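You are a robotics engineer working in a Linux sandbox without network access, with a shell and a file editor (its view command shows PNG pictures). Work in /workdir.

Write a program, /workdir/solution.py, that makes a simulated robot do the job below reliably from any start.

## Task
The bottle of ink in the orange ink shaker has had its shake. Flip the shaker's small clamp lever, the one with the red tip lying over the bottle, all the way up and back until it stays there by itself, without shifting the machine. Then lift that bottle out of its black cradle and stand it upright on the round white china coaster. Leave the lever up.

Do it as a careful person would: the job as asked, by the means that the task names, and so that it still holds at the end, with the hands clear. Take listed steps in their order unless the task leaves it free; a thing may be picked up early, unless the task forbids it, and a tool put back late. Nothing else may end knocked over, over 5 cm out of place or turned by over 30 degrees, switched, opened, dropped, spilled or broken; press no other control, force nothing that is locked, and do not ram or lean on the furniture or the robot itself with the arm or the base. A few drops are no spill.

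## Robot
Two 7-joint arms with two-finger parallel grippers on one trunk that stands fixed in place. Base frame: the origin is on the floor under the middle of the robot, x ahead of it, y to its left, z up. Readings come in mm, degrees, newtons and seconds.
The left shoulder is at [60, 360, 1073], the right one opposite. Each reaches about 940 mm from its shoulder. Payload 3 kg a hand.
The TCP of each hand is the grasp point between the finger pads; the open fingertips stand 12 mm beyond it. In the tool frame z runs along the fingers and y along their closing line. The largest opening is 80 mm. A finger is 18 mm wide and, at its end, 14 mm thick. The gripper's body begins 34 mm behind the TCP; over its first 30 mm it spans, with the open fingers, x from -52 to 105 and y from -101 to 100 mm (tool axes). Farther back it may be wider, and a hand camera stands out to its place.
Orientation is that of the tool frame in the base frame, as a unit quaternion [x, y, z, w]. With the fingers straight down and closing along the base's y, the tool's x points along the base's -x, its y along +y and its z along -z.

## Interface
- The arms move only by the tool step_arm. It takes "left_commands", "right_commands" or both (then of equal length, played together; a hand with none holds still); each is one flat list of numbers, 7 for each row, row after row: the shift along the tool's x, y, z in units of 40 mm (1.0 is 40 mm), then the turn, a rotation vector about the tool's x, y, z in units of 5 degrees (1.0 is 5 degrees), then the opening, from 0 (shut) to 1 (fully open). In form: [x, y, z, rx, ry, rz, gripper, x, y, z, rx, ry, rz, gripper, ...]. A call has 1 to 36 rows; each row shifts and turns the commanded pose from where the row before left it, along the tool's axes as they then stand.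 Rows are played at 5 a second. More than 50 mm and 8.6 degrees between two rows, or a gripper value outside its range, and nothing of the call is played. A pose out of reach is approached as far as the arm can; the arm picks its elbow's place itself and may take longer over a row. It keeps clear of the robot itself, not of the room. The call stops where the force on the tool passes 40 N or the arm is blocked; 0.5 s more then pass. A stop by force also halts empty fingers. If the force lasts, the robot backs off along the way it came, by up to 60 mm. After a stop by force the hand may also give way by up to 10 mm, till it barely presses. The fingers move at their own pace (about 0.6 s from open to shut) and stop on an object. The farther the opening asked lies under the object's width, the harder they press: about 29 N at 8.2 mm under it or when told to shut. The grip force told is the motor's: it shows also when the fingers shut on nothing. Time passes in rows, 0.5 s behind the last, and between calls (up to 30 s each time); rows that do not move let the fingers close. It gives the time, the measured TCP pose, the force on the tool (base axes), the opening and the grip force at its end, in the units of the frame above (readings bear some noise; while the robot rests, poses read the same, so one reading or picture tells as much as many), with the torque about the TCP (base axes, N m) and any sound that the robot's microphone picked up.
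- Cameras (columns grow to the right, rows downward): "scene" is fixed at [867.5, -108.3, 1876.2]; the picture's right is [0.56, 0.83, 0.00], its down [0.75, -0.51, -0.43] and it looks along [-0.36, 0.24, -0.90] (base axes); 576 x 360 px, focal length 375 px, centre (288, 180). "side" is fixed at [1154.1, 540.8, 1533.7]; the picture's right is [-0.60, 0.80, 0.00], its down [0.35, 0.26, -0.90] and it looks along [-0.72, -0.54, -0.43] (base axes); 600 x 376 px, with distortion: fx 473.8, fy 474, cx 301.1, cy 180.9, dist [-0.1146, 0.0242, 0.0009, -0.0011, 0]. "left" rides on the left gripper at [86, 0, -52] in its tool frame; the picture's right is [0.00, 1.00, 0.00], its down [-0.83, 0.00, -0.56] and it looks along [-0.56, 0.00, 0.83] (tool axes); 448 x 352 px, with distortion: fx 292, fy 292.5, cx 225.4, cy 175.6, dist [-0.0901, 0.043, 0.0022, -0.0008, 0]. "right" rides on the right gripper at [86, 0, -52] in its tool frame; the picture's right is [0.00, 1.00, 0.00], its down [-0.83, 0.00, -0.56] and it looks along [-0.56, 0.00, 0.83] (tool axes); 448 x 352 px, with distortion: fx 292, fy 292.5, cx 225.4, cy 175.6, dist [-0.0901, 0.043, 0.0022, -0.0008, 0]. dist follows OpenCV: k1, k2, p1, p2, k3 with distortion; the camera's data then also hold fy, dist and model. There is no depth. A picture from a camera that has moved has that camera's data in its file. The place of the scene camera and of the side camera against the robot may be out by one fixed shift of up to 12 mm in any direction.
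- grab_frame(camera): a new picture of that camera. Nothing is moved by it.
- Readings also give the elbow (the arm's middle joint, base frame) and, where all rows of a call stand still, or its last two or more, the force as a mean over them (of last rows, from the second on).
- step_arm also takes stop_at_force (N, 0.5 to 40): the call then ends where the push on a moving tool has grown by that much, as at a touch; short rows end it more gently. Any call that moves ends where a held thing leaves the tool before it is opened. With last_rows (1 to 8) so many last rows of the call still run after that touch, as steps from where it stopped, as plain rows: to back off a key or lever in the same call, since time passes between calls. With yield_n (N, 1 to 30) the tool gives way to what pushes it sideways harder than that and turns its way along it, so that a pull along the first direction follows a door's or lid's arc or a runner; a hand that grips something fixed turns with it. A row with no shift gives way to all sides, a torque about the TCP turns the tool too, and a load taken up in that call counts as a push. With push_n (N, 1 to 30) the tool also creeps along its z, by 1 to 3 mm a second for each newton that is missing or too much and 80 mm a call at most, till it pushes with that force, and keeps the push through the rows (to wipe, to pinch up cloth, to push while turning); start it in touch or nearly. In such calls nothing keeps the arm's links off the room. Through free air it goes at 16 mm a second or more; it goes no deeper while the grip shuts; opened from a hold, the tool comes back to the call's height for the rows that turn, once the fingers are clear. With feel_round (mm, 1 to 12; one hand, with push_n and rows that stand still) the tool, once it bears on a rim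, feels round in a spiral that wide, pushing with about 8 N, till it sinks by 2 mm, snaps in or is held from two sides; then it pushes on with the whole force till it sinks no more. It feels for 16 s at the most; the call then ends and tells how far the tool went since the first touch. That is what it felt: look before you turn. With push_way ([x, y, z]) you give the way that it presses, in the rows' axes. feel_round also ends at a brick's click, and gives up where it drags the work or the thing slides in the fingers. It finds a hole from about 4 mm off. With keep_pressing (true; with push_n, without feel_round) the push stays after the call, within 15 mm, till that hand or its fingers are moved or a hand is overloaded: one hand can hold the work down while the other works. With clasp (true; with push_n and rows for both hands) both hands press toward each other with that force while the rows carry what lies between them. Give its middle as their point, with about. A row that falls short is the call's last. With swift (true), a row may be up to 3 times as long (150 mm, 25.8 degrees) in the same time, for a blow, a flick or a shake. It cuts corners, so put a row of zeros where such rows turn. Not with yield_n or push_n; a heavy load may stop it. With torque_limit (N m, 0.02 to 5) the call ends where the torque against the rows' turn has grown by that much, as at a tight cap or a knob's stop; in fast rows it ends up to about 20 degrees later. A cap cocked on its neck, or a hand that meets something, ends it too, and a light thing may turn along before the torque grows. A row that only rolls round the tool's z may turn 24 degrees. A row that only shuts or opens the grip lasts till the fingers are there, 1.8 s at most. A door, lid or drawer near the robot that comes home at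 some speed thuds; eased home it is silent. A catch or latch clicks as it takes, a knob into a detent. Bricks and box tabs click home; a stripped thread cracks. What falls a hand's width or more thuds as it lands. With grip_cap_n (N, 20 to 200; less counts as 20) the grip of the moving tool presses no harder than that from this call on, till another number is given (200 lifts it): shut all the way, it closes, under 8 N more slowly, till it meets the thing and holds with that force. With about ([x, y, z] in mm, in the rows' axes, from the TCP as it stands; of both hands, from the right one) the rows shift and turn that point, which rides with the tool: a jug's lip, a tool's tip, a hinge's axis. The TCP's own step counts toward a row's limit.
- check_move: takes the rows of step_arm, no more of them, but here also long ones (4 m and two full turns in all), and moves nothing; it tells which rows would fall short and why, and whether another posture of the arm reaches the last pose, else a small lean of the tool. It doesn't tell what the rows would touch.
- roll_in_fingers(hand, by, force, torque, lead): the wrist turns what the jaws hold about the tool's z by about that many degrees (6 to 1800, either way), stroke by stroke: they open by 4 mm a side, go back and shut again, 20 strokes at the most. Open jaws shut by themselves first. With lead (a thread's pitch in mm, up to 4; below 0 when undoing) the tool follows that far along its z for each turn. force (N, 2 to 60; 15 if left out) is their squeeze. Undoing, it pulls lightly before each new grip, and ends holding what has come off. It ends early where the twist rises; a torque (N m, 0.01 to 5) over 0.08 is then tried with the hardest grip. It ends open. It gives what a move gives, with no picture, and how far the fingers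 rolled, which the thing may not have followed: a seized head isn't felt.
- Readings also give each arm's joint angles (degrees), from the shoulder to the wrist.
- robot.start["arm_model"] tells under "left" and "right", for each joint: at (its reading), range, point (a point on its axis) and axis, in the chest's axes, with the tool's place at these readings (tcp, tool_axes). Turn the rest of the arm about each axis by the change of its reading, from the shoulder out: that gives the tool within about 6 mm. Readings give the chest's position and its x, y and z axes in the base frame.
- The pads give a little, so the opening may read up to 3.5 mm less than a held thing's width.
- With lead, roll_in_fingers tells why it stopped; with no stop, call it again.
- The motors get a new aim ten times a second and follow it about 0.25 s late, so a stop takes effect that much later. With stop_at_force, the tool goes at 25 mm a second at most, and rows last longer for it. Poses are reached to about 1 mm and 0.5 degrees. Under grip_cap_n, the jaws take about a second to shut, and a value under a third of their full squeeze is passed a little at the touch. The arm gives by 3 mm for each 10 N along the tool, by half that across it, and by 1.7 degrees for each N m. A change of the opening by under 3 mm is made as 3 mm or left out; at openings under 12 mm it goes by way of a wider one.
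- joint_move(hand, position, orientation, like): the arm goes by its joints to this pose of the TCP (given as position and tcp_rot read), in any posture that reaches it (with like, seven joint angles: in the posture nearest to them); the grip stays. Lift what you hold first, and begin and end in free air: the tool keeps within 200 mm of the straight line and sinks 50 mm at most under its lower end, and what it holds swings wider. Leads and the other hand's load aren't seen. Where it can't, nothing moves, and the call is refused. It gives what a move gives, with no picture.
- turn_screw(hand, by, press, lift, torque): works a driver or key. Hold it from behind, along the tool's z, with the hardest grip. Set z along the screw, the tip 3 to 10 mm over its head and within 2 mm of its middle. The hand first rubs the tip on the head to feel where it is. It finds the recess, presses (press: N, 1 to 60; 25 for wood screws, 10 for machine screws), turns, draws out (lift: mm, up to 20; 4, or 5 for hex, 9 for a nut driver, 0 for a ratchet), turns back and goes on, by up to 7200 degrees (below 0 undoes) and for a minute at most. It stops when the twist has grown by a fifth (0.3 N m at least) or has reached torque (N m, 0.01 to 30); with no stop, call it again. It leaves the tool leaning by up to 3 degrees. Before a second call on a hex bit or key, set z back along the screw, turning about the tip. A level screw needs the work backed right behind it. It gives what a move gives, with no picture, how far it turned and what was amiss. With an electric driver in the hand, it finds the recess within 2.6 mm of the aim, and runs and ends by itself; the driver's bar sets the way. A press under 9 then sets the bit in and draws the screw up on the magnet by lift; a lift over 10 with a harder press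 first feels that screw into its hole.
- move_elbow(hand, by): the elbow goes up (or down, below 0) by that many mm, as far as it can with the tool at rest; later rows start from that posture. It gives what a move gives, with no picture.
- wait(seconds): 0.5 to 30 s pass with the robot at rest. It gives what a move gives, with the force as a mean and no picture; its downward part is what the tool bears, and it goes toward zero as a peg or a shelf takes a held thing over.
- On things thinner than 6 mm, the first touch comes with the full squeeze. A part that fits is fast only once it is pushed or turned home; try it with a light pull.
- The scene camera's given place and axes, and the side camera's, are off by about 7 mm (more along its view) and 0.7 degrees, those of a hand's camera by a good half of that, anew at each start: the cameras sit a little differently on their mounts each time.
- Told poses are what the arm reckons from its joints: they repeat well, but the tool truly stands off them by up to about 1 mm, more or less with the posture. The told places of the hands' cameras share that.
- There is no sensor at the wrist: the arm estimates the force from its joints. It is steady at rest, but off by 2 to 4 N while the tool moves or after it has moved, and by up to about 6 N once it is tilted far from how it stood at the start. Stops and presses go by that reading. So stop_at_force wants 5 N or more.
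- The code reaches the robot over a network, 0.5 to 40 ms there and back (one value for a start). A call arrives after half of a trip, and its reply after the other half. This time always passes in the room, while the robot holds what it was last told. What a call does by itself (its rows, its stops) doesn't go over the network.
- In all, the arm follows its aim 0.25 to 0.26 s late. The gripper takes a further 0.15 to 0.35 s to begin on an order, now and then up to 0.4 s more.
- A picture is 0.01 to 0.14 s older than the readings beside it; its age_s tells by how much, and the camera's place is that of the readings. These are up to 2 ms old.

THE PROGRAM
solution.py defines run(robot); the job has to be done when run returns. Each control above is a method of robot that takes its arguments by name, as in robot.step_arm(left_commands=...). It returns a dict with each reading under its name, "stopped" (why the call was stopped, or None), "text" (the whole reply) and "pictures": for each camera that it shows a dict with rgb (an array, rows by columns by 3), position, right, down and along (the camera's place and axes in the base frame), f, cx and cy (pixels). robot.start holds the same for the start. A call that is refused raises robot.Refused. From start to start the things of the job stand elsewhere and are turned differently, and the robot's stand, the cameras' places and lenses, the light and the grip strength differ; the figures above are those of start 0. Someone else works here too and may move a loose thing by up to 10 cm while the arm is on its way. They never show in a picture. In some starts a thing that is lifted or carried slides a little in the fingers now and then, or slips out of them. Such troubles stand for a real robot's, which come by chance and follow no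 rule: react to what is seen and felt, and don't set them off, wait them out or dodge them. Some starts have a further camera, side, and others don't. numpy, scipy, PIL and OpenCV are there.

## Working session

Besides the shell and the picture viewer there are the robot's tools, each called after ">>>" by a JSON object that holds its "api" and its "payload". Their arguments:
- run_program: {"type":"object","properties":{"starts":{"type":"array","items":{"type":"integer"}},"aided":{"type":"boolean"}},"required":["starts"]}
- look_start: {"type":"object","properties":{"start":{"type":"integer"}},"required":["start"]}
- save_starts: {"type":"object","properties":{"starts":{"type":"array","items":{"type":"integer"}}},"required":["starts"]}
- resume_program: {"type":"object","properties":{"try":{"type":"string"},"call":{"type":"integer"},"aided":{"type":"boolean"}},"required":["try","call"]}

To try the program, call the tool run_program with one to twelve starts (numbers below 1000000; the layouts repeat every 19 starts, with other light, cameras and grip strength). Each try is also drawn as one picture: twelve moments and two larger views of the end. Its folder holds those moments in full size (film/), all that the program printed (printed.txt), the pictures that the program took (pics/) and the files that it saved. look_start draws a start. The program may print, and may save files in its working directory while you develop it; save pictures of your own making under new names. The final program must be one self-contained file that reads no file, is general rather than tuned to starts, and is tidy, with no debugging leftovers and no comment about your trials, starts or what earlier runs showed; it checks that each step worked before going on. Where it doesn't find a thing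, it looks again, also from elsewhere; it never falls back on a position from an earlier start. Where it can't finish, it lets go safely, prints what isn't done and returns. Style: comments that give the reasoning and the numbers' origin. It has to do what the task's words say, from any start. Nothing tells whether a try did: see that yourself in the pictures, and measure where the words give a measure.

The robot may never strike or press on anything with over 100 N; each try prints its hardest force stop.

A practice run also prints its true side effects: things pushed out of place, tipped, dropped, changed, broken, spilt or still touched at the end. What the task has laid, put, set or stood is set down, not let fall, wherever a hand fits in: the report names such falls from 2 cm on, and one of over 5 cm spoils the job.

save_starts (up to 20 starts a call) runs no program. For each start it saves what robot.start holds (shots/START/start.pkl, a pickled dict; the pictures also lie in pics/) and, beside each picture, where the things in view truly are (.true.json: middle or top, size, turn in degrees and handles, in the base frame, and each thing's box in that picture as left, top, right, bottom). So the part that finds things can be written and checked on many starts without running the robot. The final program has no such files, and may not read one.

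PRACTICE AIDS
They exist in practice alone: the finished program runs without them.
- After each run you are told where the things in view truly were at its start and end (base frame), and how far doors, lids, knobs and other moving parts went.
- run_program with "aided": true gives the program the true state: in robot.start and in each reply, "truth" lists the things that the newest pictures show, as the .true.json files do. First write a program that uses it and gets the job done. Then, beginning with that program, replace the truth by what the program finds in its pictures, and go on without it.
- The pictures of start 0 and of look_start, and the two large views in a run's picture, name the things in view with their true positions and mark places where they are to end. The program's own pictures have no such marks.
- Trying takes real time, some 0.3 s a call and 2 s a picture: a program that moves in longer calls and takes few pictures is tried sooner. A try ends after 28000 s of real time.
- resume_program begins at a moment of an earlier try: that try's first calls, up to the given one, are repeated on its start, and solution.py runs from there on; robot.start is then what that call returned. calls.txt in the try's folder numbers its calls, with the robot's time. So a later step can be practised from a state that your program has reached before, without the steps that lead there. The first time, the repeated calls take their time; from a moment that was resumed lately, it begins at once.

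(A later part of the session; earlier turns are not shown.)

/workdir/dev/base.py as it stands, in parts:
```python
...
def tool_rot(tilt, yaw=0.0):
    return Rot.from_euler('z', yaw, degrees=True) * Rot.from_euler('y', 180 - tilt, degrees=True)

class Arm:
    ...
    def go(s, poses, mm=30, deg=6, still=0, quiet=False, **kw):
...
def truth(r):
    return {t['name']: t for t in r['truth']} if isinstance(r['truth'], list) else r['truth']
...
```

>>> {"api": "run_program", "payload": {"starts": [1,4,5,6,7,9,10,11,12,13,14,15], "aided": true}}

```text
start 1: the program ran to its end; ended at 72 s after 55 calls; force stops 1, the hardest at 45 N; side effects: none; picture: runs/006_start1/film.png
truly, at the start (base frame, mm): ink shaker clamp middle [718.0, 130.0, 1065.0], turned to -2.5 degrees (shut -100.0, open 0.0); red ink bottle middle [736.0, 130.0, 1014.0], turned 90.0 degrees; china coaster middle [568.0, -285.0, 884.0], turned 2.0 degrees
truly, at the end (base frame, mm): ink shaker clamp middle [782.0, 122.0, 1106.0], turned to -49.2 degrees (shut -100.0, open 0.0); red ink bottle middle [780.0, 122.0, 1014.0], turned 82.0 degrees; china coaster middle [568.0, -285.0, 884.0], turned 2.0 degrees; blue brayer middle [728.0, -311.0, 900.0], turned -90.0 degrees; red brayer middle [728.0, -451.0, 900.0], turned -90.0 degrees; blue brayer roller middle [816.0, -310.0, 902.0], turned to -0.6 degrees (shut 0.0, open 360.0); fish lino block middle [826.0, -130.0, 882.0], turned -87.0 degrees; red brayer roller middle [816.0, -450.0, 902.0], turned to -0.6 degrees (shut 0.0, open 360.0); inking bench left drawer middle [759.0, -103.0, 760.0], slid to 0.0 (shut 0.0, open 360.0)
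truly, parts that move: ink shaker clamp turns from -100 (shut) to 0 (open) degrees: -2.5 at the start, -49.2 to -2.5 on the way, -49.2 at the end; ink shaker cradle slides from -6 (shut) to 6 (open) mm: -0 at the start, -0.7 to 0.3 on the way, -0 at the end; ink shaker power switch turns from 0 (shut) to 90 (open) degrees: 0 at the start, 0 to 0 on the way, 0 at the end; inking bench left drawer slides from 0 (shut) to 360 (open) mm: 0 at the start, 0 to 0 on the way, 0 at the end; blue brayer roller turns from 0 (shut) to 360 (open) degrees: -0.6 at the start, -0.6 to -0.6 on the way, -0.6 at the end; red brayer roller turns from 0 (shut) to 360 (open) degrees: -0.6 at the start, -0.6 to -0.6 on the way, -0.6 at the end

start 4: the program ran to its end; ended at 68 s after 55 calls; force stops 1, the hardest at 41 N; side effects: none; picture: runs/006_start4/film.png
truly, at the start (base frame, mm): ink shaker clamp middle [718.0, 130.0, 1065.0], turned to -2.5 degrees (shut -100.0, open 0.0); red ink bottle middle [736.0, 130.0, 1014.0], turned 90.0 degrees; china coaster middle [600.0, -46.0, 884.0], turned 56.0 degrees; ink shaker power switch middle [621.0, 170.0, 923.0], turned to 0.0 degrees (shut 0.0, open 90.0)
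truly, at the end (base frame, mm): ink shaker clamp middle [785.0, 122.0, 1107.0], turned to -50.0 degrees (shut -100.0, open 0.0); red ink bottle middle [782.0, 122.0, 1014.0], turned 82.0 degrees; china coaster middle [600.0, -46.0, 884.0], turned 56.0 degrees; ink shaker power switch middle [674.0, 179.0, 923.0], turned to 0.0 degrees (shut 0.0, open 90.0); ink shaker cradle middle [795.0, 121.0, 992.0], slid to 0.0 (shut -6.0, open 6.0); ink shaker middle [782.0, 123.0, 922.0], turned -98.0 degrees; fish lino block middle [826.0, -130.0, 882.0], turned -87.0 degrees; inking bench left drawer middle [759.0, -103.0, 760.0], slid to 0.0 (shut 0.0, open 360.0); blue brayer middle [728.0, -311.0, 900.0], turned -90.0 degrees; blue brayer roller middle [816.0, -310.0, 902.0], turned to -0.6 degrees (shut 0.0, open 360.0); teal ink bottle middle [956.0, -65.0, 921.0], turned -90.0 degrees; red brayer middle [728.0, -451.0, 900.0], turned -90.0 degrees
truly, parts that move: ink shaker clamp turns from -100 (shut) to 0 (open) degrees: -2.5 at the start, -50 to -2.5 on the way, -50 at the end; ink shaker power switch turns from 0 (shut) to 90 (open) degrees: 0 at the start, 0 to 0 on the way, 0 at the end; ink shaker cradle slides from -6 (shut) to 6 (open) mm: -0 at the start, -0.6 to 0.3 on the way, 0 at the end; inking bench left drawer slides from 0 (shut) to 360 (open) mm: 0 at the start, 0 to 0 on the way, 0 at the end; blue brayer roller turns from 0 (shut) to 360 (open) degrees: -0.6 at the start, -0.6 to -0.6 on the way, -0.6 at the end

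start 5: the program ran to its end; ended at 75 s after 55 calls; force stops 1, the hardest at 45 N; side effects: none; picture: runs/006_start5/film.png
truly, at the start (base frame, mm): ink shaker clamp middle [718.0, 130.0, 1065.0], turned to -2.5 degrees (shut -100.0, open 0.0); red ink bottle middle [736.0, 130.0, 1014.0], turned 90.0 degrees; china coaster middle [686.0, -188.0, 884.0], turned 84.0 degrees
truly, at the end (base frame, mm): ink shaker clamp middle [783.0, 123.0, 1109.0], turned to -53.8 degrees (shut -100.0, open 0.0); red ink bottle middle [777.0, 123.0, 1014.0], turned 84.0 degrees; china coaster middle [686.0, -188.0, 884.0], turned 84.0 degrees; blue brayer middle [728.0, -311.0, 900.0], turned -90.0 degrees; fish lino block middle [826.0, -130.0, 882.0], turned -87.0 degrees; blue brayer roller middle [816.0, -310.0, 902.0], turned to -0.6 degrees (shut 0.0, open 360.0); inking bench left drawer middle [759.0, -103.0, 760.0], slid to 0.0 (shut 0.0, open 360.0); ink shaker cradle middle [790.0, 122.0, 992.0], slid to 0.0 (shut -6.0, open 6.0); red brayer middle [728.0, -451.0, 900.0], turned -90.0 degrees; ink shaker middle [778.0, 124.0, 922.0], turned -96.0 degrees; teal ink bottle middle [956.0, -65.0, 921.0], turned -90.0 degrees; ink shaker power switch middle [667.0, 175.0, 923.0], turned to 0.0 degrees (shut 0.0, open 90.0); red brayer roller middle [816.0, -450.0, 902.0], turned to -0.6 degrees (shut 0.0, open 360.0); embossing plate middle [1006.0, -270.0, 882.0], turned -90.0 degrees
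truly, parts that move: ink shaker clamp turns from -100 (shut) to 0 (open) degrees: -2.5 at the start, -53.8 to -2.5 on the way, -53.8 at the end; ink shaker cradle slides from -6 (shut) to 6 (open) mm: -0 at the start, -0.9 to 0.5 on the way, 0 at the end; ink shaker power switch turns from 0 (shut) to 90 (open) degrees: 0 at the start, 0 to 0 on the way, 0 at the end; inking bench left drawer slides from 0 (shut) to 360 (open) mm: 0 at the start, 0 to 0 on the way, 0 at the end; blue brayer roller turns from 0 (shut) to 360 (open) degrees: -0.6 at the start, -0.6 to -0.6 on the way, -0.6 at the end; red brayer roller turns from 0 (shut) to 360 (open) degrees: -0.6 at the start, -0.6 to -0.6 on the way, -0.6 at the end

start 6: the program ran to its end; ended at 69 s after 55 calls; force stops 1, the hardest at 46 N; side effects: none; picture: runs/006_start6/film.png
truly, at the start (base frame, mm): ink shaker clamp middle [718.0, 130.0, 1065.0], turned to -2.5 degrees (shut -100.0, open 0.0); red ink bottle middle [736.0, 130.0, 1014.0], turned 90.0 degrees; china coaster middle [591.0, -107.0, 884.0], turned 65.0 degrees
truly, at the end (base frame, mm): ink shaker clamp middle [784.0, 122.0, 1108.0], turned to -51.4 degrees (shut -100.0, open 0.0); red ink bottle middle [780.0, 122.0, 1014.0], turned 83.0 degrees; china coaster middle [591.0, -107.0, 884.0], turned 65.0 degrees; ink shaker power switch middle [672.0, 177.0, 923.0], turned to 0.0 degrees (shut 0.0, open 90.0); blue brayer middle [728.0, -310.0, 900.0], turned -90.0 degrees; ink shaker cradle middle [793.0, 121.0, 992.0], slid to -0.0 (shut -6.0, open 6.0); fish lino block middle [826.0, -130.0, 882.0], turned -87.0 degrees; ink shaker middle [781.0, 123.0, 922.0], turned -97.0 degrees;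 inking bench left drawer middle [759.0, -103.0, 760.0], slid to 0.0 (shut 0.0, open 360.0); blue brayer roller middle [816.0, -310.0, 902.0], turned to -0.6 degrees (shut 0.0, open 360.0); teal ink bottle middle [956.0, -65.0, 921.0], turned -90.0 degrees; red brayer middle [728.0, -450.0, 900.0], turned -90.0 degrees
truly, parts that move: ink shaker clamp turns from -100 (shut) to 0 (open) degrees: -2.5 at the start, -51.4 to -2.5 on the way, -51.4 at the end; ink shaker cradle slides from -6 (shut) to 6 (open) mm: -0 at the start, -0.7 to -0 on the way, -0 at the end; ink shaker power switch turns from 0 (shut) to 90 (open) degrees: 0 at the start, 0 to 0 on the way, 0 at the end; inking bench left drawer slides from 0 (shut) to 360 (open) mm: 0 at the start, 0 to 0 on the way, 0 at the end; blue brayer roller turns from 0 (shut) to 360 (open) degrees: -0.6 at the start, -0.6 to -0.6 on the way, -0.6 at the end; red brayer roller turns from 0 (shut) to 360 (open) degrees: -0.6 at the start, -0.6 to -0.6 on the way, -0.6 at the end

start 7: the program ran to its end; ended at 65 s after 55 calls; force stops 1, the hardest at 58 N; side effects: none; picture: runs/006_start7/film.png
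truly, at the start (base frame, mm): ink shaker clamp middle [718.0, 130.0, 1065.0], turned to -2.5 degrees (shut -100.0, open 0.0); red ink bottle middle [736.0, 130.0, 1014.0], turned 90.0 degrees; china coaster middle [633.0, -80.0, 884.0], turned 136.0 degrees; ink shaker cradle middle [749.0, 130.0, 992.0], slid to -0.0 (shut -6.0, open 6.0); ink shaker power switch middle [621.0, 170.0, 923.0], turned to 0.0 degrees (shut 0.0, open 90.0); ink shaker middle [736.0, 130.0, 922.0], turned -90.0 degrees
truly, at the end (base frame, mm): ink shaker clamp middle [729.0, 124.0, 1079.0], turned to -17.2 degrees (shut -100.0, open 0.0); red ink bottle middle [744.0, 123.0, 1014.0], turned 89.0 degrees; china coaster middle [633.0, -80.0, 884.0], turned 136.0 degrees; ink shaker power switch middle [630.0, 165.0, 923.0], turned to 0.0 degrees (shut 0.0, open 90.0); ink shaker middle [745.0, 124.0, 922.0], turned -91.0 degrees; blue brayer middle [728.0, -311.0, 900.0], turned -90.0 degrees; inking bench left drawer middle [759.0, -103.0, 760.0], slid to 0.0 (shut 0.0, open 360.0); ink shaker cradle middle [757.0, 124.0, 992.0], slid to -0.0 (shut -6.0, open 6.0); red brayer middle [728.0, -451.0, 900.0], turned -90.0 degrees
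truly, parts that move: ink shaker clamp turns from -100 (shut) to 0 (open) degrees: -2.5 at the start, -17.3 to -2.5 on the way, -17.2 at the end; ink shaker cradle slides from -6 (shut) to 6 (open) mm: -0 at the start, -0 to 0.2 on the way, -0 at the end; ink shaker power switch turns from 0 (shut) to 90 (open) degrees: 0 at the start, 0 to 0 on the way, 0 at the end; inking bench left drawer slides from 0 (shut) to 360 (open) mm: 0 at the start, 0 to 0 on the way, 0 at the end; blue brayer roller turns from 0 (shut) to 360 (open) degrees: -0.6 at the start, -0.6 to -0.6 on the way, -0.6 at the end

start 9: the program ran to its end; ended at 67 s after 55 calls; force stops 1, the hardest at 59 N; side effects: none; picture: runs/006_start9/film.png
truly, at the start (base frame, mm): ink shaker clamp middle [718.0, 130.0, 1065.0], turned to -2.5 degrees (shut -100.0, open 0.0); red ink bottle middle [736.0, 130.0, 1014.0], turned 90.0 degrees; china coaster middle [660.0, -195.0, 884.0], turned 150.0 degrees
truly, at the end (base frame, mm): ink shaker clamp middle [727.0, 128.0, 1080.0], turned to -18.2 degrees (shut -100.0, open 0.0); red ink bottle middle [742.0, 127.0, 1014.0], turned 89.0 degrees; china coaster middle [660.0, -195.0, 884.0], turned 150.0 degrees; blue brayer middle [728.0, -311.0, 900.0], turned -90.0 degrees; inking bench left drawer middle [759.0, -103.0, 760.0], slid to 0.0 (shut 0.0, open 360.0); ink shaker power switch middle [627.0, 169.0, 923.0], turned to 0.0 degrees (shut 0.0, open 90.0); red brayer middle [728.0, -451.0, 900.0], turned -90.0 degrees; fish lino block middle [826.0, -130.0, 882.0], turned -87.0 degrees; blue brayer roller middle [816.0, -310.0, 902.0], turned to -0.6 degrees (shut 0.0, open 360.0); ink shaker middle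 [742.0, 128.0, 922.0], turned -91.0 degrees
truly, parts that move: ink shaker clamp turns from -100 (shut) to 0 (open) degrees: -2.5 at the start, -18.2 to -2.5 on the way, -18.2 at the end; ink shaker cradle slides from -6 (shut) to 6 (open) mm: -0 at the start, -0.1 to 0.1 on the way, 0 at the end; ink shaker power switch turns from 0 (shut) to 90 (open) degrees: 0 at the start, 0 to 0 on the way, 0 at the end; inking bench left drawer slides from 0 (shut) to 360 (open) mm: 0 at the start, 0 to 0 on the way, 0 at the end; blue brayer roller turns from 0 (shut) to 360 (open) degrees: -0.6 at the start, -0.6 to -0.6 on the way, -0.6 at the end; red brayer roller turns from 0 (shut) to 360 (open) degrees: -0.6 at the start, -0.6 to -0.6 on the way, -0.6 at the end

start 10: the program ran to its end; ended at 74 s after 57 calls; force stops 0; side effects: none; picture: runs/006_start10/film.png
truly, at the start (base frame, mm): ink shaker clamp middle [768.0, 130.0, 1065.0], turned to -2.5 degrees (shut -100.0, open 0.0); red ink bottle middle [786.0, 130.0, 1014.0], turned 90.0 degrees; china coaster middle [719.0, -136.0, 884.0], turned -156.0 degrees
truly, at the end (base frame, mm): ink shaker clamp middle [835.0, 130.0, 1120.0], turned to -100.0 degrees (shut -100.0, open 0.0); red ink bottle middle [720.0, -136.0, 929.0], turned 61.0 degrees; china coaster middle [719.0, -136.0, 884.0], turned -156.0 degrees; fish lino block middle [876.0, -130.0, 882.0], turned -87.0 degrees; blue brayer middle [778.0, -311.0, 900.0], turned -90.0 degrees; ink shaker cradle middle [799.0, 130.0, 992.0], slid to -0.0 (shut -6.0, open 6.0); ink shaker middle [786.0, 130.0, 922.0], turned -90.0 degrees; inking bench left drawer middle [809.0, -103.0, 760.0], slid to 0.0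 (shut 0.0, open 360.0); ink shaker power switch middle [671.0, 170.0, 923.0], turned to 0.0 degrees (shut 0.0, open 90.0); blue brayer roller middle [866.0, -310.0, 902.0], turned to -0.6 degrees (shut 0.0, open 360.0); teal ink bottle middle [1006.0, -65.0, 921.0], turned -90.0 degrees; red brayer middle [778.0, -451.0, 900.0], turned -90.0 degrees; red brayer roller middle [866.0, -450.0, 902.0], turned to -0.6 degrees (shut 0.0, open 360.0); ink shaker cord middle [1022.0, 118.0, 895.0]; embossing plate middle [1056.0, -270.0, 882.0], turned -90.0 degrees; ink shaker plug middle [1046.0, 130.0, 923.0], turned 90.0 degrees
truly, parts that move: ink shaker clamp turns from -100 (shut) to 0 (open) degrees: -2.5 at the start, -100 to -2.5 on the way, -100 at the end; ink shaker cradle slides from -6 (shut) to 6 (open) mm: -0 at the start, -0 to 0.1 on the way, -0 at the end; ink shaker power switch turns from 0 (shut) to 90 (open) degrees: 0 at the start, 0 to 0 on the way, 0 at the end; inking bench left drawer slides from 0 (shut) to 360 (open) mm: 0 at the start, 0 to 0 on the way, 0 at the end; blue brayer roller turns from 0 (shut) to 360 (open) degrees: -0.6 at the start, -0.6 to -0.6 on the way, -0.6 at the end; red brayer roller turns from 0 (shut) to 360 (open) degrees: -0.6 at the start, -0.6 to -0.6 on the way, -0.6 at the end

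start 11: the program ran to its end; ended at 70 s after 55 calls; force stops 1, the hardest at 42 N; side effects: ink shaker was pushed out of place; picture: runs/006_start11/film.png
truly, at the start (base frame, mm): ink shaker clamp middle [718.0, 130.0, 1065.0], turned to -2.5 degrees (shut -100.0, open 0.0); red ink bottle middle [736.0, 130.0, 1014.0], turned 90.0 degrees; china coaster middle [712.0, -58.0, 884.0], turned 179.0 degrees; blue brayer middle [728.0, -310.0, 900.0], turned -90.0 degrees; ink shaker power switch middle [621.0, 170.0, 923.0], turned to 0.0 degrees (shut 0.0, open 90.0); ink shaker cradle middle [749.0, 130.0, 992.0], slid to -0.0 (shut -6.0, open 6.0)
truly, at the end (base frame, mm): ink shaker clamp middle [785.0, 122.0, 1103.0], turned to -45.0 degrees (shut -100.0, open 0.0); red ink bottle middle [785.0, 121.0, 1014.0], turned 82.0 degrees; china coaster middle [712.0, -58.0, 884.0], turned 179.0 degrees; ink shaker cradle middle [798.0, 120.0, 992.0], slid to 0.0 (shut -6.0, open 6.0); ink shaker middle [786.0, 121.0, 922.0], turned -98.0 degrees; ink shaker power switch middle [678.0, 177.0, 923.0], turned to 0.0 degrees (shut 0.0, open 90.0); fish lino block middle [826.0, -130.0, 882.0], turned -87.0 degrees; inking bench left drawer middle [759.0, -103.0, 760.0], slid to 0.0 (shut 0.0, open 360.0); blue brayer middle [728.0, -310.0, 900.0], turned -90.0 degrees; teal ink bottle middle [956.0, -65.0, 921.0], turned -90.0 degrees; blue brayer roller middle [816.0, -310.0, 902.0], turned to -0.6 degrees (shut 0.0, open 360.0); ink shaker cord middle [983.0, 112.0, 898.0]; ink shaker plug middle [996.0, 130.0, 923.0], turned 90.0 degrees; red brayer middle [728.0, -450.0, 900.0], turned -90.0 degrees; embossing plate middle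 [1006.0, -270.0, 882.0], turned -90.0 degrees
truly, parts that move: ink shaker clamp turns from -100 (shut) to 0 (open) degrees: -2.5 at the start, -45 to -2.5 on the way, -45 at the end; ink shaker power switch turns from 0 (shut) to 90 (open) degrees: 0 at the start, 0 to 0 on the way, 0 at the end; ink shaker cradle slides from -6 (shut) to 6 (open) mm: -0 at the start, -0.6 to 0.2 on the way, 0 at the end; inking bench left drawer slides from 0 (shut) to 360 (open) mm: 0 at the start, 0 to 0 on the way, 0 at the end; blue brayer roller turns from 0 (shut) to 360 (open) degrees: -0.6 at the start, -0.6 to -0.6 on the way, -0.6 at the end

start 12: the program ran to its end; ended at 73 s after 57 calls; force stops 0; side effects: none; picture: runs/006_start12/film.png
truly, at the start (base frame, mm): ink shaker clamp middle [768.0, 180.0, 1065.0], turned to -2.5 degrees (shut -100.0, open 0.0); red ink bottle middle [786.0, 180.0, 1014.0], turned 90.0 degrees; china coaster middle [759.0, -90.0, 884.0], turned -136.0 degrees; ink shaker power switch middle [671.0, 220.0, 923.0], turned to 0.0 degrees (shut 0.0, open 90.0)
truly, at the end (base frame, mm): ink shaker clamp middle [836.0, 180.0, 1120.0], turned to -100.0 degrees (shut -100.0, open 0.0); red ink bottle middle [760.0, -91.0, 929.0], turned 64.0 degrees; china coaster middle [759.0, -90.0, 884.0], turned -136.0 degrees; fish lino block middle [876.0, -80.0, 882.0], turned -87.0 degrees; blue brayer middle [778.0, -261.0, 900.0], turned -90.0 degrees; ink shaker cradle middle [799.0, 180.0, 992.0], slid to -0.0 (shut -6.0, open 6.0); blue brayer roller middle [866.0, -260.0, 902.0], turned to -0.6 degrees (shut 0.0, open 360.0); inking bench left drawer middle [809.0, -53.0, 760.0], slid to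 0.0 (shut 0.0, open 360.0); ink shaker middle [786.0, 180.0, 922.0], turned -90.0 degrees; ink shaker power switch middle [671.0, 220.0, 923.0], turned to 0.0 degrees (shut 0.0, open 90.0); teal ink bottle middle [1006.0, -15.0, 921.0], turned -90.0 degrees; red brayer middle [778.0, -401.0, 900.0], turned -90.0 degrees; red brayer roller middle [866.0, -400.0, 902.0], turned to -0.6 degrees (shut 0.0, open 360.0); embossing plate middle [1056.0, -220.0, 882.0], turned -90.0 degrees; ink shaker cord middle [1022.0, 168.0, 895.0]; ink shaker plug middle [1046.0, 180.0, 923.0], turned 90.0 degrees
truly, parts that move: ink shaker clamp turns from -100 (shut) to 0 (open) degrees: -2.5 at the start, -100 to -2.5 on the way, -100 at the end; ink shaker power switch turns from 0 (shut) to 90 (open) degrees: 0 at the start, 0 to 0 on the way, 0 at the end; ink shaker cradle slides from -6 (shut) to 6 (open) mm: -0 at the start, -0 to 0.1 on the way, -0 at the end; inking bench left drawer slides from 0 (shut) to 360 (open) mm: 0 at the start, 0 to 0 on the way, 0 at the end; blue brayer roller turns from 0 (shut) to 360 (open) degrees: -0.6 at the start, -0.6 to -0.6 on the way, -0.6 at the end; red brayer roller turns from 0 (shut) to 360 (open) degrees: -0.6 at the start, -0.6 to -0.6 on the way, -0.6 at the end

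start 13: the program ran to its end; ended at 64 s after 55 calls; force stops 1, the hardest at 45 N; side effects: none; picture: runs/006_start13/film.png
truly, at the start (base frame, mm): ink shaker clamp middle [718.0, 80.0, 1065.0], turned to -2.5 degrees (shut -100.0, open 0.0); red ink bottle middle [736.0, 80.0, 1014.0], turned 90.0 degrees; china coaster middle [596.0, -167.0, 884.0], turned -104.0 degrees; ink shaker power switch middle [621.0, 120.0, 923.0], turned to 0.0 degrees (shut 0.0, open 90.0); ink shaker cradle middle [749.0, 80.0, 992.0], slid to -0.0 (shut -6.0, open 6.0)
truly, at the end (base frame, mm): ink shaker clamp middle [724.0, 81.0, 1086.0], turned to -24.2 degrees (shut -100.0, open 0.0); red ink bottle middle [737.0, 80.0, 1014.0], turned 90.0 degrees; china coaster middle [596.0, -167.0, 884.0], turned -104.0 degrees; ink shaker power switch middle [623.0, 121.0, 923.0], turned to 0.0 degrees (shut 0.0, open 90.0); blue brayer middle [728.0, -361.0, 900.0], turned -90.0 degrees; ink shaker middle [737.0, 80.0, 922.0], turned -90.0 degrees
truly, parts that move: ink shaker clamp turns from -100 (shut) to 0 (open) degrees: -2.5 at the start, -24.3 to -2.5 on the way, -24.2 at the end; ink shaker power switch turns from 0 (shut) to 90 (open) degrees: 0 at the start, 0 to 0 on the way, 0 at the end; ink shaker cradle slides from -6 (shut) to 6 (open) mm: -0 at the start, -0 to 0.1 on the way, -0 at the end; inking bench left drawer slides from 0 (shut) to 360 (open) mm: 0 at the start, 0 to 0 on the way, 0 at the end; blue brayer roller turns from 0 (shut) to 360 (open) degrees: -0.6 at the start, -0.6 to -0.6 on the way, -0.6 at the end

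start 14: the program ran to its end; ended at 67 s after 55 calls; force stops 2, the hardest at 40 N; side effects: none; picture: runs/006_start14/film.png
truly, at the start (base frame, mm): ink shaker clamp middle [718.0, 130.0, 1065.0], turned to -2.5 degrees (shut -100.0, open 0.0); red ink bottle middle [736.0, 130.0, 1014.0], turned 90.0 degrees; china coaster middle [582.0, -114.0, 884.0], turned 169.0 degrees; ink shaker cradle middle [749.0, 130.0, 992.0], slid to -0.0 (shut -6.0, open 6.0); ink shaker power switch middle [621.0, 170.0, 923.0], turned to 0.0 degrees (shut 0.0, open 90.0); blue brayer middle [728.0, -311.0, 900.0], turned -90.0 degrees
truly, at the end (base frame, mm): ink shaker clamp middle [770.0, 127.0, 1115.0], turned to -65.6 degrees (shut -100.0, open 0.0); red ink bottle middle [753.0, 128.0, 1014.0], turned 89.0 degrees; china coaster middle [582.0, -114.0, 884.0], turned 169.0 degrees; ink shaker power switch middle [642.0, 174.0, 923.0], turned to 0.0 degrees (shut 0.0, open 90.0); blue brayer middle [728.0, -311.0, 900.0], turned -90.0 degrees; ink shaker cradle middle [767.0, 127.0, 992.0], slid to -0.0 (shut -6.0, open 6.0); ink shaker middle [755.0, 128.0, 922.0], turned -93.0 degrees; fish lino block middle [826.0, -130.0, 882.0], turned -87.0 degrees; inking bench left drawer middle [759.0, -103.0, 760.0], slid to 0.0 (shut 0.0, open 360.0); blue brayer roller middle [816.0, -310.0, 902.0], turned to -0.6 degrees (shut 0.0, open 360.0); red brayer middle [728.0, -451.0, 900.0], turned -90.0 degrees; teal ink bottle middle [956.0, -65.0, 921.0], turned -90.0 degrees
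truly, parts that move: ink shaker clamp turns from -100 (shut) to 0 (open) degrees: -2.5 at the start, -65.6 to -2.5 on the way, -65.6 at the end; ink shaker cradle slides from -6 (shut) to 6 (open) mm: -0 at the start, -0.3 to 0.1 on the way, -0 at the end; ink shaker power switch turns from 0 (shut) to 90 (open) degrees: 0 at the start, 0 to 0 on the way, 0 at the end; inking bench left drawer slides from 0 (shut) to 360 (open) mm: 0 at the start, 0 to 0 on the way, 0 at the end; blue brayer roller turns from 0 (shut) to 360 (open) degrees: -0.6 at the start, -0.6 to -0.6 on the way, -0.6 at the end; red brayer roller turns from 0 (shut) to 360 (open) degrees: -0.6 at the start, -0.6 to -0.6 on the way, -0.6 at the end

start 15: the program ran to its end; ended at 65 s after 55 calls; force stops 1, the hardest at 65 N; side effects: none; picture: runs/006_start15/film.png
truly, at the start (base frame, mm): ink shaker clamp middle [718.0, 130.0, 1065.0], turned to -2.5 degrees (shut -100.0, open 0.0); red ink bottle middle [736.0, 130.0, 1014.0], turned 90.0 degrees; china coaster middle [651.0, -143.0, 884.0], turned -85.0 degrees; blue brayer middle [728.0, -310.0, 900.0], turned -90.0 degrees
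truly, at the end (base frame, mm): ink shaker clamp middle [728.0, 129.0, 1078.0], turned to -15.5 degrees (shut -100.0, open 0.0); red ink bottle middle [744.0, 128.0, 1014.0], turned 89.0 degrees; china coaster middle [651.0, -143.0, 884.0], turned -85.0 degrees; blue brayer middle [728.0, -310.0, 900.0], turned -90.0 degrees; ink shaker power switch middle [630.0, 171.0, 923.0], turned to 0.0 degrees (shut 0.0, open 90.0); inking bench left drawer middle [759.0, -103.0, 760.0], slid to 0.0 (shut 0.0, open 360.0); ink shaker middle [744.0, 128.0, 922.0], turned -91.0 degrees; fish lino block middle [826.0, -130.0, 882.0], turned -87.0 degrees; ink shaker cradle middle [756.0, 128.0, 992.0], slid to -0.0 (shut -6.0, open 6.0); red brayer middle [728.0, -450.0, 900.0], turned -90.0 degrees
truly, parts that move: ink shaker clamp turns from -100 (shut) to 0 (open) degrees: -2.5 at the start, -15.6 to -2.5 on the way, -15.5 at the end; ink shaker cradle slides from -6 (shut) to 6 (open) mm: -0 at the start, -0 to 0.2 on the way, -0 at the end; ink shaker power switch turns from 0 (shut) to 90 (open) degrees: 0 at the start, 0 to 0 on the way, 0 at the end; inking bench left drawer slides from 0 (shut) to 360 (open) mm: 0 at the start, 0 to 0 on the way, 0 at the end; blue brayer roller turns from 0 (shut) to 360 (open) degrees: -0.6 at the start, -0.6 to -0.6 on the way, -0.6 at the end; red brayer roller turns from 0 (shut) to 360 (open) degrees: -0.6 at the start, -0.6 to -0.6 on the way, -0.6 at the end
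```

```bash
cd /workdir; cut -c1-330 runs/006_start1/log.txt | sed -n 1,16p; echo; cut -c1-330 runs/006_start15/log.txt | sed -n 9,14p; echo; grep -h 'stopped in' runs/006_start*/log.txt | cut -c1-200; grep REL runs/006_start12/log.txt | cut -c1-150
```

```text
left t 2.5 aim [ 606.  130. 1210.] at [ 605.9  129.4 1209.2] F [0.  2.1 1. ] open 80.0 None [] [13.  6. 11. 91. -1. 83. 24.]
left grip 0 open 0.0 23.6 F [0.18 1.6  0.77] [ 605.9  129.8 1209.4] []
left t 5.7 aim [ 626.  130. 1140.] at [ 626.1  129.9 1139.7] F [ 0.5  0.2 -0.9] open 80.0 None [] [ 13.  -2.  11. 119. -14.  42.  33.]
left t 7.2 aim [ 636.  130. 1080.] at [ 636.6  129.6 1079.8] F [ 1.2  0.1 -0.6] open 80.0 None [] [  8.   1.  11. 128. -72.  15.  84.]
left grip 0 open 0.0 23.1 F [ 1.15  0.23 -0.53] [ 636.4  129.5 1079.9] []
right t 11.5 aim [ 643.6  -89.4 1179.3] at [ 644.1  -90.1 1179.2] F [-1.   1.  -0.1] open 80.0 None [] [ 20.   1.   2. 110.  22.  46. -45.]
right t 13.8 aim [ 673.6   10.6 1029.3] at [ 674.1   10.2 1029.9] F [ 0.7   3.66 -0.27] open 0.0 None [] [  13.   24.   12.  102.   66.   46. -107.]
right t 15.5 aim [673.6  70.6 983.3] at [674.6  70.2 983.6] F [0.  2.  0.1] open 0.0 None [] [  17.   33.   14.   96.   67.   39. -108.]
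hold [675.8  70.4 979. ] [-0.7, 3.4, 30.6] []
left t 20.1 aim [ 675.4  130.  1043.2] at [ 675.2  129.6 1043.2] F [-0.3 -0.1 -0.7] open 0.0 None [] [  8.  11.  10. 120. -80.  14.  90.]
left t 22.8 aim [ 765.8  130.  1152.4] at [ 674.4  130.1 1079. ] F [ -3.5  -2.  -16.3] open 0.0 None ['left hand out of reach, approached as far as the arm can: row 11 (row 11: the arm would meet the other arm; short by 5.0 mm and 0.0 degrees)'] [  7.   7.  11. 121. -68.  15.  79.]
left t 28.5 aim [ 777.3  130.  1151. ] at [ 673.4  129.3 1082.2] F [-11.47  -0.45 -12.25] open 0.0 None [] [ -55.   60.   96.  121. -109.   64.   80.]
{'r clamp': (-19.0, [721.0, 130.0, 1081.0]), ' bottle': (0, [736.0, 130.0, 1014.0]), ' shaker': (0, [736.0, 130.0, 922.0])}
left t 33.8 aim [ 613.4  129.3 1082.2] at [ 513.   129.9 1016.4] F [ 1.5 -0.2 -1. ] open 0.0 None [] [ -69.   59.  105.  149. -113.   69.   98.]
right t 34.9 aim [ 675.9   60.4 1019. ] at [ 674.4   60.6 1001.7] F [ 0.   0.8 -0.2] open 0.0 None [] [  17.   30.   14.   97.   64.   41. -104.]
right t 39.8 aim [ 430 -400 1250] at [ 430.1 -399.5 1250.2] F [ 0.7  0.8 -2. ] open 79.6 None [] [ -4. -33.  -2. 124.  -1.  89. -35.]

hold [675.1  71.3 979.5] [-0.3, 0.7, 29.9] []
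left t 20.2 aim [ 675.4  130.  1043.2] at [ 674.8  130.4 1043. ] F [ 0.5 -3.  -3. ] open 0.0 None [] [  6.  11.  12. 120. -81.  15.  90.]
left t 22.9 aim [ 765.8  130.  1152.4] at [ 671.9  130.  1076.9] F [ -6.6  -0.1 -18.7] open 0.0 None ['left hand out of reach, approached as far as the arm can: row 11 (row 11: the arm would meet the other arm; short by 5.0 mm and 0.0 degrees)'] [  4.   7.  14. 121. -69.  16.  79.]
left t 26.2 aim [ 777.3  130.  1151. ] at [ 671.9  130.1 1077.7] F [ -9.78  -1.22 -18.01] open 0.0 None [] [  4.   7.  14. 121. -69.  16.  79.]
{'r clamp': (-15.6, [720.0, 130.0, 1078.0]), ' bottle': (0, [736.0, 130.0, 1014.0]), ' shaker': (0, [736.0, 130.0, 922.0])}
left t 31.7 aim [ 611.9  130.1 1077.7] at [ 510.2  130.  1011.6] F [ 2.1 -2.7 -1.5] open 0.0 None [] [  8. -10.  16. 146. -95.  16. 114.]

left t 44.0 aim [ 736.  130. 1021.] at [627.7 128.1 970.9] F [-1.5  1.3  3.1] open 69.4 stopped in row 12 (left hand): the force on the tool passed its limit at 45 N (the readings are from after the s
left t 70.9 aim [ 719. -136.  932.] at [ 720.3 -136.1  936.2] F [-1.1 -1.7  0.3] open 36.7 stopped in row 15 (left hand): the force on the tool changed by as much as was asked; the commanded pose now 
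   REL t 70.9 tcp [ 720.3 -136.1  936.2] bottle-tcp [-0.3  0.1 -7.2] tilt 0 open 36.7 40.7 coaster [719.0, -136.0, 884.0] stopped in row 15 (left hand): the force on the tool changed by as much as was
left t 43.7 aim [ 736.  130. 1021.] at [629.6 127.2 971.4] F [-0.3  0.5  4.3] open 69.9 stopped in row 12 (left hand): the force on the tool passed its limit at 42 N (the readings are from after the s
left grip 0 open 65.8 0.1 F [-24.08   7.28  22.91] [630.   77.5 975.5] ['stops so far: 1, the hardest at 45 N', 'stopped in row 1 (left hand): the force on the tool passed its limit at 45 N (the readi
   REL t 41.9 tcp [630.   77.5 975.5] bottle-tcp [107.    2.5  38.5] tilt 0 open 65.8 0.1 coaster [596.0, -167.0, 884.0] stopped in row 1 (left hand): the force on the tool passed its limit at 45 N (t
hold [673.4  71.  979.6] [0.0, 0.5, -0.4] ['stops so far: 1, the hardest at 40 N', 'stopped in row 3 (right hand): the force on the tool passed its limit at 40 N (the readings are from after the stop)
left t 40.7 aim [ 736.  130. 1021.] at [631.4 129.7 976.5] F [-1.3  1.6  1.6] open 69.8 stopped in row 12 (left hand): the force on the tool passed its limit at 40 N (the readings are from after the s
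left grip 0 open 37.2 2.4 F [-19.99   3.37  27.69] [630.  129.8 970.4] ['stops so far: 1, the hardest at 65 N', 'stopped in row 1 (left hand): the force on the tool passed its limit at 65 N (the readi
   REL t 42.7 tcp [630.  129.8 970.4] bottle-tcp [114.   -0.8  43.6] tilt 0 open 37.2 2.4 coaster [651.0, -143.0, 884.0] stopped in row 1 (left hand): the force on the tool passed its limit at 65 N (t
left t 42.1 aim [ 736.  130. 1021.] at [627.3 128.2 972.6] F [-4.7  1.3  5.8] open 69.8 stopped in row 12 (left hand): the force on the tool passed its limit at 41 N (the readings are from after the s
left t 46.1 aim [ 736.  130. 1021.] at [625.4 128.  970.6] F [-3.1  0.   4.3] open 69.7 stopped in row 12 (left hand): the force on the tool passed its limit at 45 N (the readings are from after the s
left t 41.8 aim [ 736.  130. 1021.] at [624.5 130.1 972. ] F [-0.8  1.9  1. ] open 70.6 stopped in row 11 (left hand): the force on the tool passed its limit at 46 N (the readings are from after the s
left grip 0 open 63.1 0.1 F [-20.95   6.21  29.  ] [630.7 128.3 971.2] ['stops so far: 1, the hardest at 58 N', 'stopped in row 1 (left hand): the force on the tool passed its limit at 58 N (the readi
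   REL t 42.9 tcp [630.7 128.3 971.2] bottle-tcp [113.3  -5.3  42.8] tilt 0 open 63.1 0.1 coaster [633.0, -80.0, 884.0] stopped in row 1 (left hand): the force on the tool passed its limit at 58 N (th
left grip 0 open 61.8 0.0 F [-23.53   4.67  29.27] [629.5 125.2 971.2] ['stops so far: 1, the hardest at 59 N', 'stopped in row 1 (left hand): the force on the tool passed its limit at 59 N (the readi
   REL t 43.8 tcp [629.5 125.2 971.2] bottle-tcp [112.5   1.8  42.8] tilt 0 open 61.8 0.0 coaster [660.0, -195.0, 884.0] stopped in row 1 (left hand): the force on the tool passed its limit at 59 N (t
   REL t 47.9 tcp [ 786.   179.1 1020.3] bottle-tcp [ 0.  -0.1 -6.3] tilt 0 open 36.7 29.7 coaster [759.0, -90.0, 884.0] None []
   REL t 48.9 tcp [ 786.1  180.1 1029. ] bottle-tcp [-0.1 -0.1 -7. ] tilt 0 open 36.7 30.0 coaster [759.0, -90.0, 884.0] None []
   REL t 49.8 tcp [ 786.4  180.3 1037.2] bottle-tcp [ 0.6 -0.3 -7.2] tilt 0 open 36.7 30.2 coaster [759.0, -90.0, 884.0] None []
   REL t 50.7 tcp [ 786.4  179.4 1045.5] bottle-tcp [ 0.6  0.6 -6.5] tilt 0 open 36.7 29.8 coaster [759.0, -90.0, 884.0] None []
   REL t 51.6 tcp [ 786.4  179.5 1053.3] bottle-tcp [-0.4  0.5 -6.3] tilt 0 open 36.7 29.7 coaster [759.0, -90.0, 884.0] None []
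   REL t 52.5 tcp [ 786.6  179.4 1063.2] bottle-tcp [ 0.4  0.6 -6.2] tilt 0 open 36.7 29.7 coaster [759.0, -90.0, 884.0] None []
   REL t 53.5 tcp [ 786.5  179.6 1073. ] bottle-tcp [ 0.5  0.4 -7. ] tilt 0 open 36.7 30.1 coaster [759.0, -90.0, 884.0] None []
   REL t 54.4 tcp [ 786.8  179.8 1082.7] bottle-tcp [ 0.2  0.2 -6.7] tilt 0 open 36.7 30.2 coaster [759.0, -90.0, 884.0] None []
   REL t 55.8 tcp [ 782.4  135.6 1083.1] bottle-tcp [-0.4  0.4 -7.1] tilt 0 open 36.7 30.0 coaster [759.0, -90.0, 884.0] None []
   REL t 57.1 tcp [ 777.8   89.9 1083.6] bottle-tcp [ 0.2  0.1 -6.6] tilt 0 open 36.7 29.6 coaster [759.0, -90.0, 884.0] None []
   REL t 58.5 tcp [ 773.1   45.2 1083.3] bottle-tcp [-0.1 -0.2 -6.3] tilt 0 open 36.7 30.0 coaster [759.0, -90.0, 884.0] None []
   REL t 59.8 tcp [ 7.6850e+02 -3.0000e-01  1.0831e+03] bottle-tcp [ 0.5  0.3 -7.1] tilt 0 open 36.7 29.7 coaster [759.0, -90.0, 884.0] None []
   REL t 61.1 tcp [ 763.7  -45.  1083.4] bottle-tcp [ 0.3  0.  -6.4] tilt 0 open 36.7 29.5 coaster [759.0, -90.0, 884.0] None []
   REL t 62.5 tcp [ 759.1  -89.9 1083.9] bottle-tcp [-0.1 -0.1 -6.9] tilt 0 open 36.7 29.9 coaster [759.0, -90.0, 884.0] None []
   REL t 64.6 tcp [759.4 -91.  986.4] bottle-tcp [ 0.6  0.  -6.4] tilt 0 open 36.7 30.1 coaster [759.0, -90.0, 884.0] None []
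   REL t 65.8 tcp [759.4 -90.6 961.4] bottle-tcp [ 0.6 -0.4 -6.4] tilt 0 open 36.7 30.1 coaster [759.0, -90.0, 884.0] None []
   REL t 69.3 tcp [759.9 -91.  935.7] bottle-tcp [ 0.1  0.  -6.7] tilt 0 open 36.7 29.5 coaster [759.0, -90.0, 884.0] None []
   REL t 70.9 tcp [760.  -90.9 935.6] bottle-tcp [ 0.  -0.1 -6.6] tilt 0 open 69.7 0.1 coaster [759.0, -90.0, 884.0] None []
   REL t 73.0 tcp [ 714.1  -68.8 1009.7] bottle-tcp [ 45.9 -22.2 -80.7] tilt 0 open 69.7 0.1 coaster [759.0, -90.0, 884.0] None []
```

```bash
cd /workdir; cat > dev/e6.py <<'E'
import builtins
LOG=open('log.txt','w')
def print(*a): builtins.print(*a,file=LOG,flush=True)
def run(robot):
    L, R = Arm(robot,'left'), Arm(robot,'right')
    T = truth(robot.start); P = np.array(T['ink shaker clamp']['pivot'])
    B = np.array([P[0]-40, P[1], 965.]); O=B-(0,0,85)
    def tcp(phi, Q, r=88):
        a = np.radians(phi)
        C = P + r*np.array([-np.cos(a),0,np.sin(a)]) - 6*np.array([np.sin(a),0,np.cos(a)])
        return C - Q.apply([-9,0,12])
    L.grip=R.grip=0
    L.go([(O+(-130,0,330),tool_rot(0))],still=1)
    L.go([(O+(-120,30,260),tool_rot(30,-20))],still=1)
    first=True
    for (rt,ry,hx,hy) in ((54,85,-62,-55),(54,70,-62,-55),(54,100,-62,-55),(60,90,-62,-55),(54,85,-62,-35)):
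        QR = tool_rot(rt,ry)
        hold = B+(hx,hy,3) - QR.apply([9,0,12])
        R.go(([(hold+(-30,-160,200), tool_rot(30,55))] if first else [])+[(hold+(0,-60,50), QR),(hold,QR)])
        for tilt,beta in ((48,0),(48,-12),(48,-25),(48,-35),(42,-25)):
            Q = tool_rot(tilt)*Rot.from_euler('x',-beta,degrees=True)
            res=[]
            for dy in (0,15,30,45,60,80):
                poses=[(tcp(-10,Q)+(-35,-dy,0),Q)]+[(tcp(a,Q)-(0,dy,0),Q) for a in range(-10,107,8)]
                rows=L.rows(poses,40,8)
                r=robot.check_move(left_commands=[float(x) for row in rows for x in row])
                if first: print(r, Q.apply([0,0,1])); first=False
                t=r['text']
                if 'short' in t and 'no row' not in t.lower() or dy==80: res.append((dy,len(rows)-16,t[:130])); break
            print('R',rt,ry,hx,hy,'L',tilt,beta,res)
E
cat dev/base.py dev/e6.py > solution.py
```

```text
(no output)
```

>>> {"api": "run_program", "payload": {"starts": [3], "aided": true}}

```text
start 3: the program ran to its end; ended at 17 s after 92 calls; force stops 0; side effects: none; picture: runs/007_start3/film.png
truly, at the start (base frame, mm): ink shaker clamp middle [718.0, 80.0, 1065.0], turned to -2.5 degrees (shut -100.0, open 0.0); red ink bottle middle [736.0, 80.0, 1014.0], turned 90.0 degrees; china coaster middle [662.0, -106.0, 884.0], turned 78.0 degrees
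truly, at the end (base frame, mm): ink shaker clamp middle [718.0, 80.0, 1065.0], turned to -2.5 degrees (shut -100.0, open 0.0); red ink bottle middle [736.0, 80.0, 1014.0], turned 90.0 degrees; china coaster middle [662.0, -106.0, 884.0], turned 78.0 degrees; ink shaker cradle middle [749.0, 80.0, 992.0], slid to -0.0 (shut -6.0, open 6.0); ink shaker middle [736.0, 80.0, 922.0], turned -90.0 degrees; ink shaker power switch middle [621.0, 120.0, 923.0], turned to 0.0 degrees (shut 0.0, open 90.0); fish lino block middle [826.0, -180.0, 882.0], turned -87.0 degrees; inking bench left drawer middle [759.0, -153.0, 760.0], slid to 0.0 (shut 0.0, open 360.0); ink shaker cord middle [972.0, 68.0, 895.0]; ink shaker plug middle [996.0, 80.0, 923.0], turned 90.0 degrees; teal ink bottle middle [956.0, -115.0, 921.0], turned -90.0 degrees; blue brayer middle [728.0, -360.0, 900.0], turned -90.0 degrees; blue brayer roller middle [816.0, -360.0, 902.0], turned to -0.6 degrees (shut 0.0, open 360.0); round brush middle [1111.0, -41.0, 985.0], turned 90.0 degrees
truly, parts that move: ink shaker clamp turns from -100 (shut) to 0 (open) degrees: -2.5 at the start, -2.5 to -2.5 on the way, -2.5 at the end; ink shaker cradle slides from -6 (shut) to 6 (open) mm: -0 at the start, -0 to -0 on the way, -0 at the end; ink shaker power switch turns from 0 (shut) to 90 (open) degrees: 0 at the start, 0 to 0 on the way, 0 at the end; inking bench left drawer slides from 0 (shut) to 360 (open) mm: 0 at the start, 0 to 0 on the way, 0 at the end; blue brayer roller turns from 0 (shut) to 360 (open) degrees: -0.6 at the start, -0.6 to -0.6 on the way, -0.6 at the end
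```

```bash
cd /workdir; cut -c1-420 runs/007_start3/log.txt
```

```text
left t 2.7 aim [ 606.   80. 1210.] at [ 606.4   80.2 1209. ] F [1.5 0.7 0.1] open 0.0 None [] [13. 10. 16. 86. -3. 85. 29.]
left t 4.7 aim [ 616.  110. 1140.] at [ 616.5  110.2 1140.1] F [ 0.6 -2.3 -0.5] open 0.0 None [] [ 11.  -5.  13. 125.  -2.  30.   6.]
right t 9.4 aim [673.6  20.6 982.3] at [673.5  20.8 982.6] F [-1.6  1.5  0.7] open 0.0 None [] [  18.   29.    8.  101.   71.   44. -112.]
{'stopped': None, 'text': 'left hand would fall short: row 11, 12, 13, 14, 15, 16, 17, 18, 19 (row 11: the arm would meet the other arm; short by 9.0 mm and 0.0 degrees; another posture of the arm reaches the last pose)', 'left hand would fall short': 'row 11, 12, 13, 14, 15, 16, 17, 18, 19 (row 11: the arm would meet the other arm; short by 9.0 mm and 0.0 degrees; another posture of the arm reaches the last pose)', 
R 54 85 -62 -55 L 48 0 [(0, 3, 'left hand would fall short: row 11, 12, 13, 14, 15, 16, 17, 18, 19 (row 11: the arm would meet the other arm; short by 9.0 mm and ')]
R 54 85 -62 -55 L 48 -12 [(30, 2, 'left hand would fall short: row 9, 10, 11, 12, 13, 14, 15, 16, 17, 18 (row 9: the arm would meet the other arm; short by 8.0 mm an')]
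R 54 85 -62 -55 L 48 -25 [(45, 3, 'left hand would fall short: row 10, 11, 12, 13, 14, 15, 16, 17 (row 10: the arm would meet the other arm; short by 5.0 mm and 0.0 ')]
R 54 85 -62 -55 L 48 -35 [(60, 4, 'left hand would fall short: row 11, 12, 13, 14, 15, 16, 17 (row 11: the arm would meet the other arm; short by 9.0 mm and 0.0 degr')]
R 54 85 -62 -55 L 42 -25 [(45, 3, 'left hand would fall short: row 10, 11, 12, 13, 14, 15, 16, 17, 18 (row 10: the arm would meet the other arm; short by 12.0 mm and')]
right t 11.2 aim [672.5  20.8 982.3] at [672.5  21.3 982.9] F [-2.  -0.5 -0.8] open 0.0 None [] [  20.   26.   11.  106.   82.   29. -111.]
R 54 70 -62 -55 L 48 0 [(0, 3, 'left hand would fall short: row 8, 9, 10, 11, 12, 13, 14, 15, 16 (row 8: the arm would meet the other arm; short by 6.0 mm and 0.0')]
R 54 70 -62 -55 L 48 -12 [(15, 2, 'left hand would fall short: row 8, 9, 10, 11, 12, 13, 14, 15, 16, 17 (row 8: the arm would meet the other arm; short by 11.0 mm an')]
R 54 70 -62 -55 L 48 -25 [(30, 3, 'left hand would fall short: row 10, 11, 12, 13, 14 (row 10: the arm would meet the other arm; short by 6.0 mm and 0.0 degrees; ano')]
R 54 70 -62 -55 L 48 -35 [(45, 4, 'left hand would fall short: row 12 (row 12: the arm would meet the other arm; short by 12.0 mm and 0.0 degrees; another posture of')]
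R 54 70 -62 -55 L 42 -25 [(30, 2, 'left hand would fall short: row 8, 9, 10 (row 8: the arm would meet the other arm; short by 3.0 mm and 0.0 degrees; another postur')]
right t 13.4 aim [674.8  20.6 982.3] at [675.7  21.1 981.6] F [-1.5  0.6  1. ] open 0.0 None [] [  17.   34.    7.   92.   61.   59. -114.]
R 54 100 -62 -55 L 48 0 [(15, 3, 'left hand would fall short: row 12, 13, 14, 15, 16, 17, 18, 19 (row 12: the arm would meet the other arm; short by 11.0 mm and 0.0')]
R 54 100 -62 -55 L 48 -12 [(30, 2, 'left hand would fall short: row 11, 12, 13, 14, 15, 16, 17, 18 (row 11: the arm would meet the other arm; short by 9.0 mm and 0.0 ')]
R 54 100 -62 -55 L 48 -25 [(45, 3, 'left hand would fall short: row 12, 13, 14 (row 12: the arm would meet the other arm; short by 8.0 mm and 0.0 degrees; another pos')]
R 54 100 -62 -55 L 48 -35 [(80, 4, 'left hand would fall short: row 11, 12, 13, 14, 15, 16, 17, 18, 19, 20 (row 11: the arm would meet the other arm; short by 7.0 mm ')]
R 54 100 -62 -55 L 42 -25 [(45, 3, 'left hand would fall short: row 11, 12, 13 (row 11: the arm would meet the other arm; short by 6.0 mm and 0.0 degrees; another pos')]
right t 15.3 aim [674.   19.1 981.8] at [674.7  19.4 982. ] F [-1.7  1.  -0.9] open 0.0 None [] [  14.   31.   10.   99.   74.   52. -118.]
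R 60 90 -62 -55 L 48 0 [(30, 3, 'left hand would fall short: row 11, 12, 13, 14, 15, 16, 17, 18, 19 (row 11: the arm would meet the other arm; short by 6.0 mm and ')]
R 60 90 -62 -55 L 48 -12 [(45, 3, 'left hand would fall short: row 11, 12, 13, 14, 15, 16, 17, 18, 19 (row 11: the arm would meet the other arm; short by 5.0 mm and ')]
R 60 90 -62 -55 L 48 -25 [(60, 3, 'left hand would fall short: row 11, 12, 13, 14, 15, 16, 17 (row 11: the arm would meet the other arm; short by 5.0 mm and 0.0 degr')]
R 60 90 -62 -55 L 48 -35 [(80, 4, 'left hand would fall short: row 12, 13, 14, 15, 16, 17, 18, 19, 20 (row 12: the arm would meet the other arm; short by 11.0 mm and')]
R 60 90 -62 -55 L 42 -25 [(60, 3, 'left hand would fall short: row 11, 12, 13, 14, 15, 16 (row 11: the arm would meet the other arm; short by 12.0 mm and 0.0 degrees')]
right t 17.1 aim [673.6  40.6 982.3] at [674.3  40.8 982.8] F [-2.1  0.7  0.1] open 0.0 None [] [  19.   30.   10.   99.   70.   42. -110.]
R 54 85 -62 -35 L 48 0 [(0, 3, 'left hand would fall short: row 8, 9, 10, 11, 12, 13, 14, 15, 16, 17, 18, 19 (row 8: the arm would meet the other arm; short by 5.')]
R 54 85 -62 -35 L 48 -12 [(15, 2, 'left hand would fall short: row 8, 9, 10, 11, 12, 13, 14, 15, 16, 17, 18 (row 8: the arm would meet the other arm; short by 5.0 mm')]
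R 54 85 -62 -35 L 48 -25 [(30, 3, 'left hand would fall short: row 10, 11, 12, 13, 14, 15, 16, 17 (row 10: the arm would meet the other arm; short by 12.0 mm and 0.0')]
R 54 85 -62 -35 L 48 -35 [(45, 4, 'left hand would fall short: row 10, 11, 12, 13, 14, 15, 16, 17 (row 10: the arm would meet the other arm; short by 3.0 mm and 0.0 ')]
R 54 85 -62 -35 L 42 -25 [(30, 2, 'left hand would fall short: row 8, 9, 10, 11, 12, 13, 14, 15, 16, 17 (row 8: the arm would meet the other arm; short by 8.0 mm and')]
```

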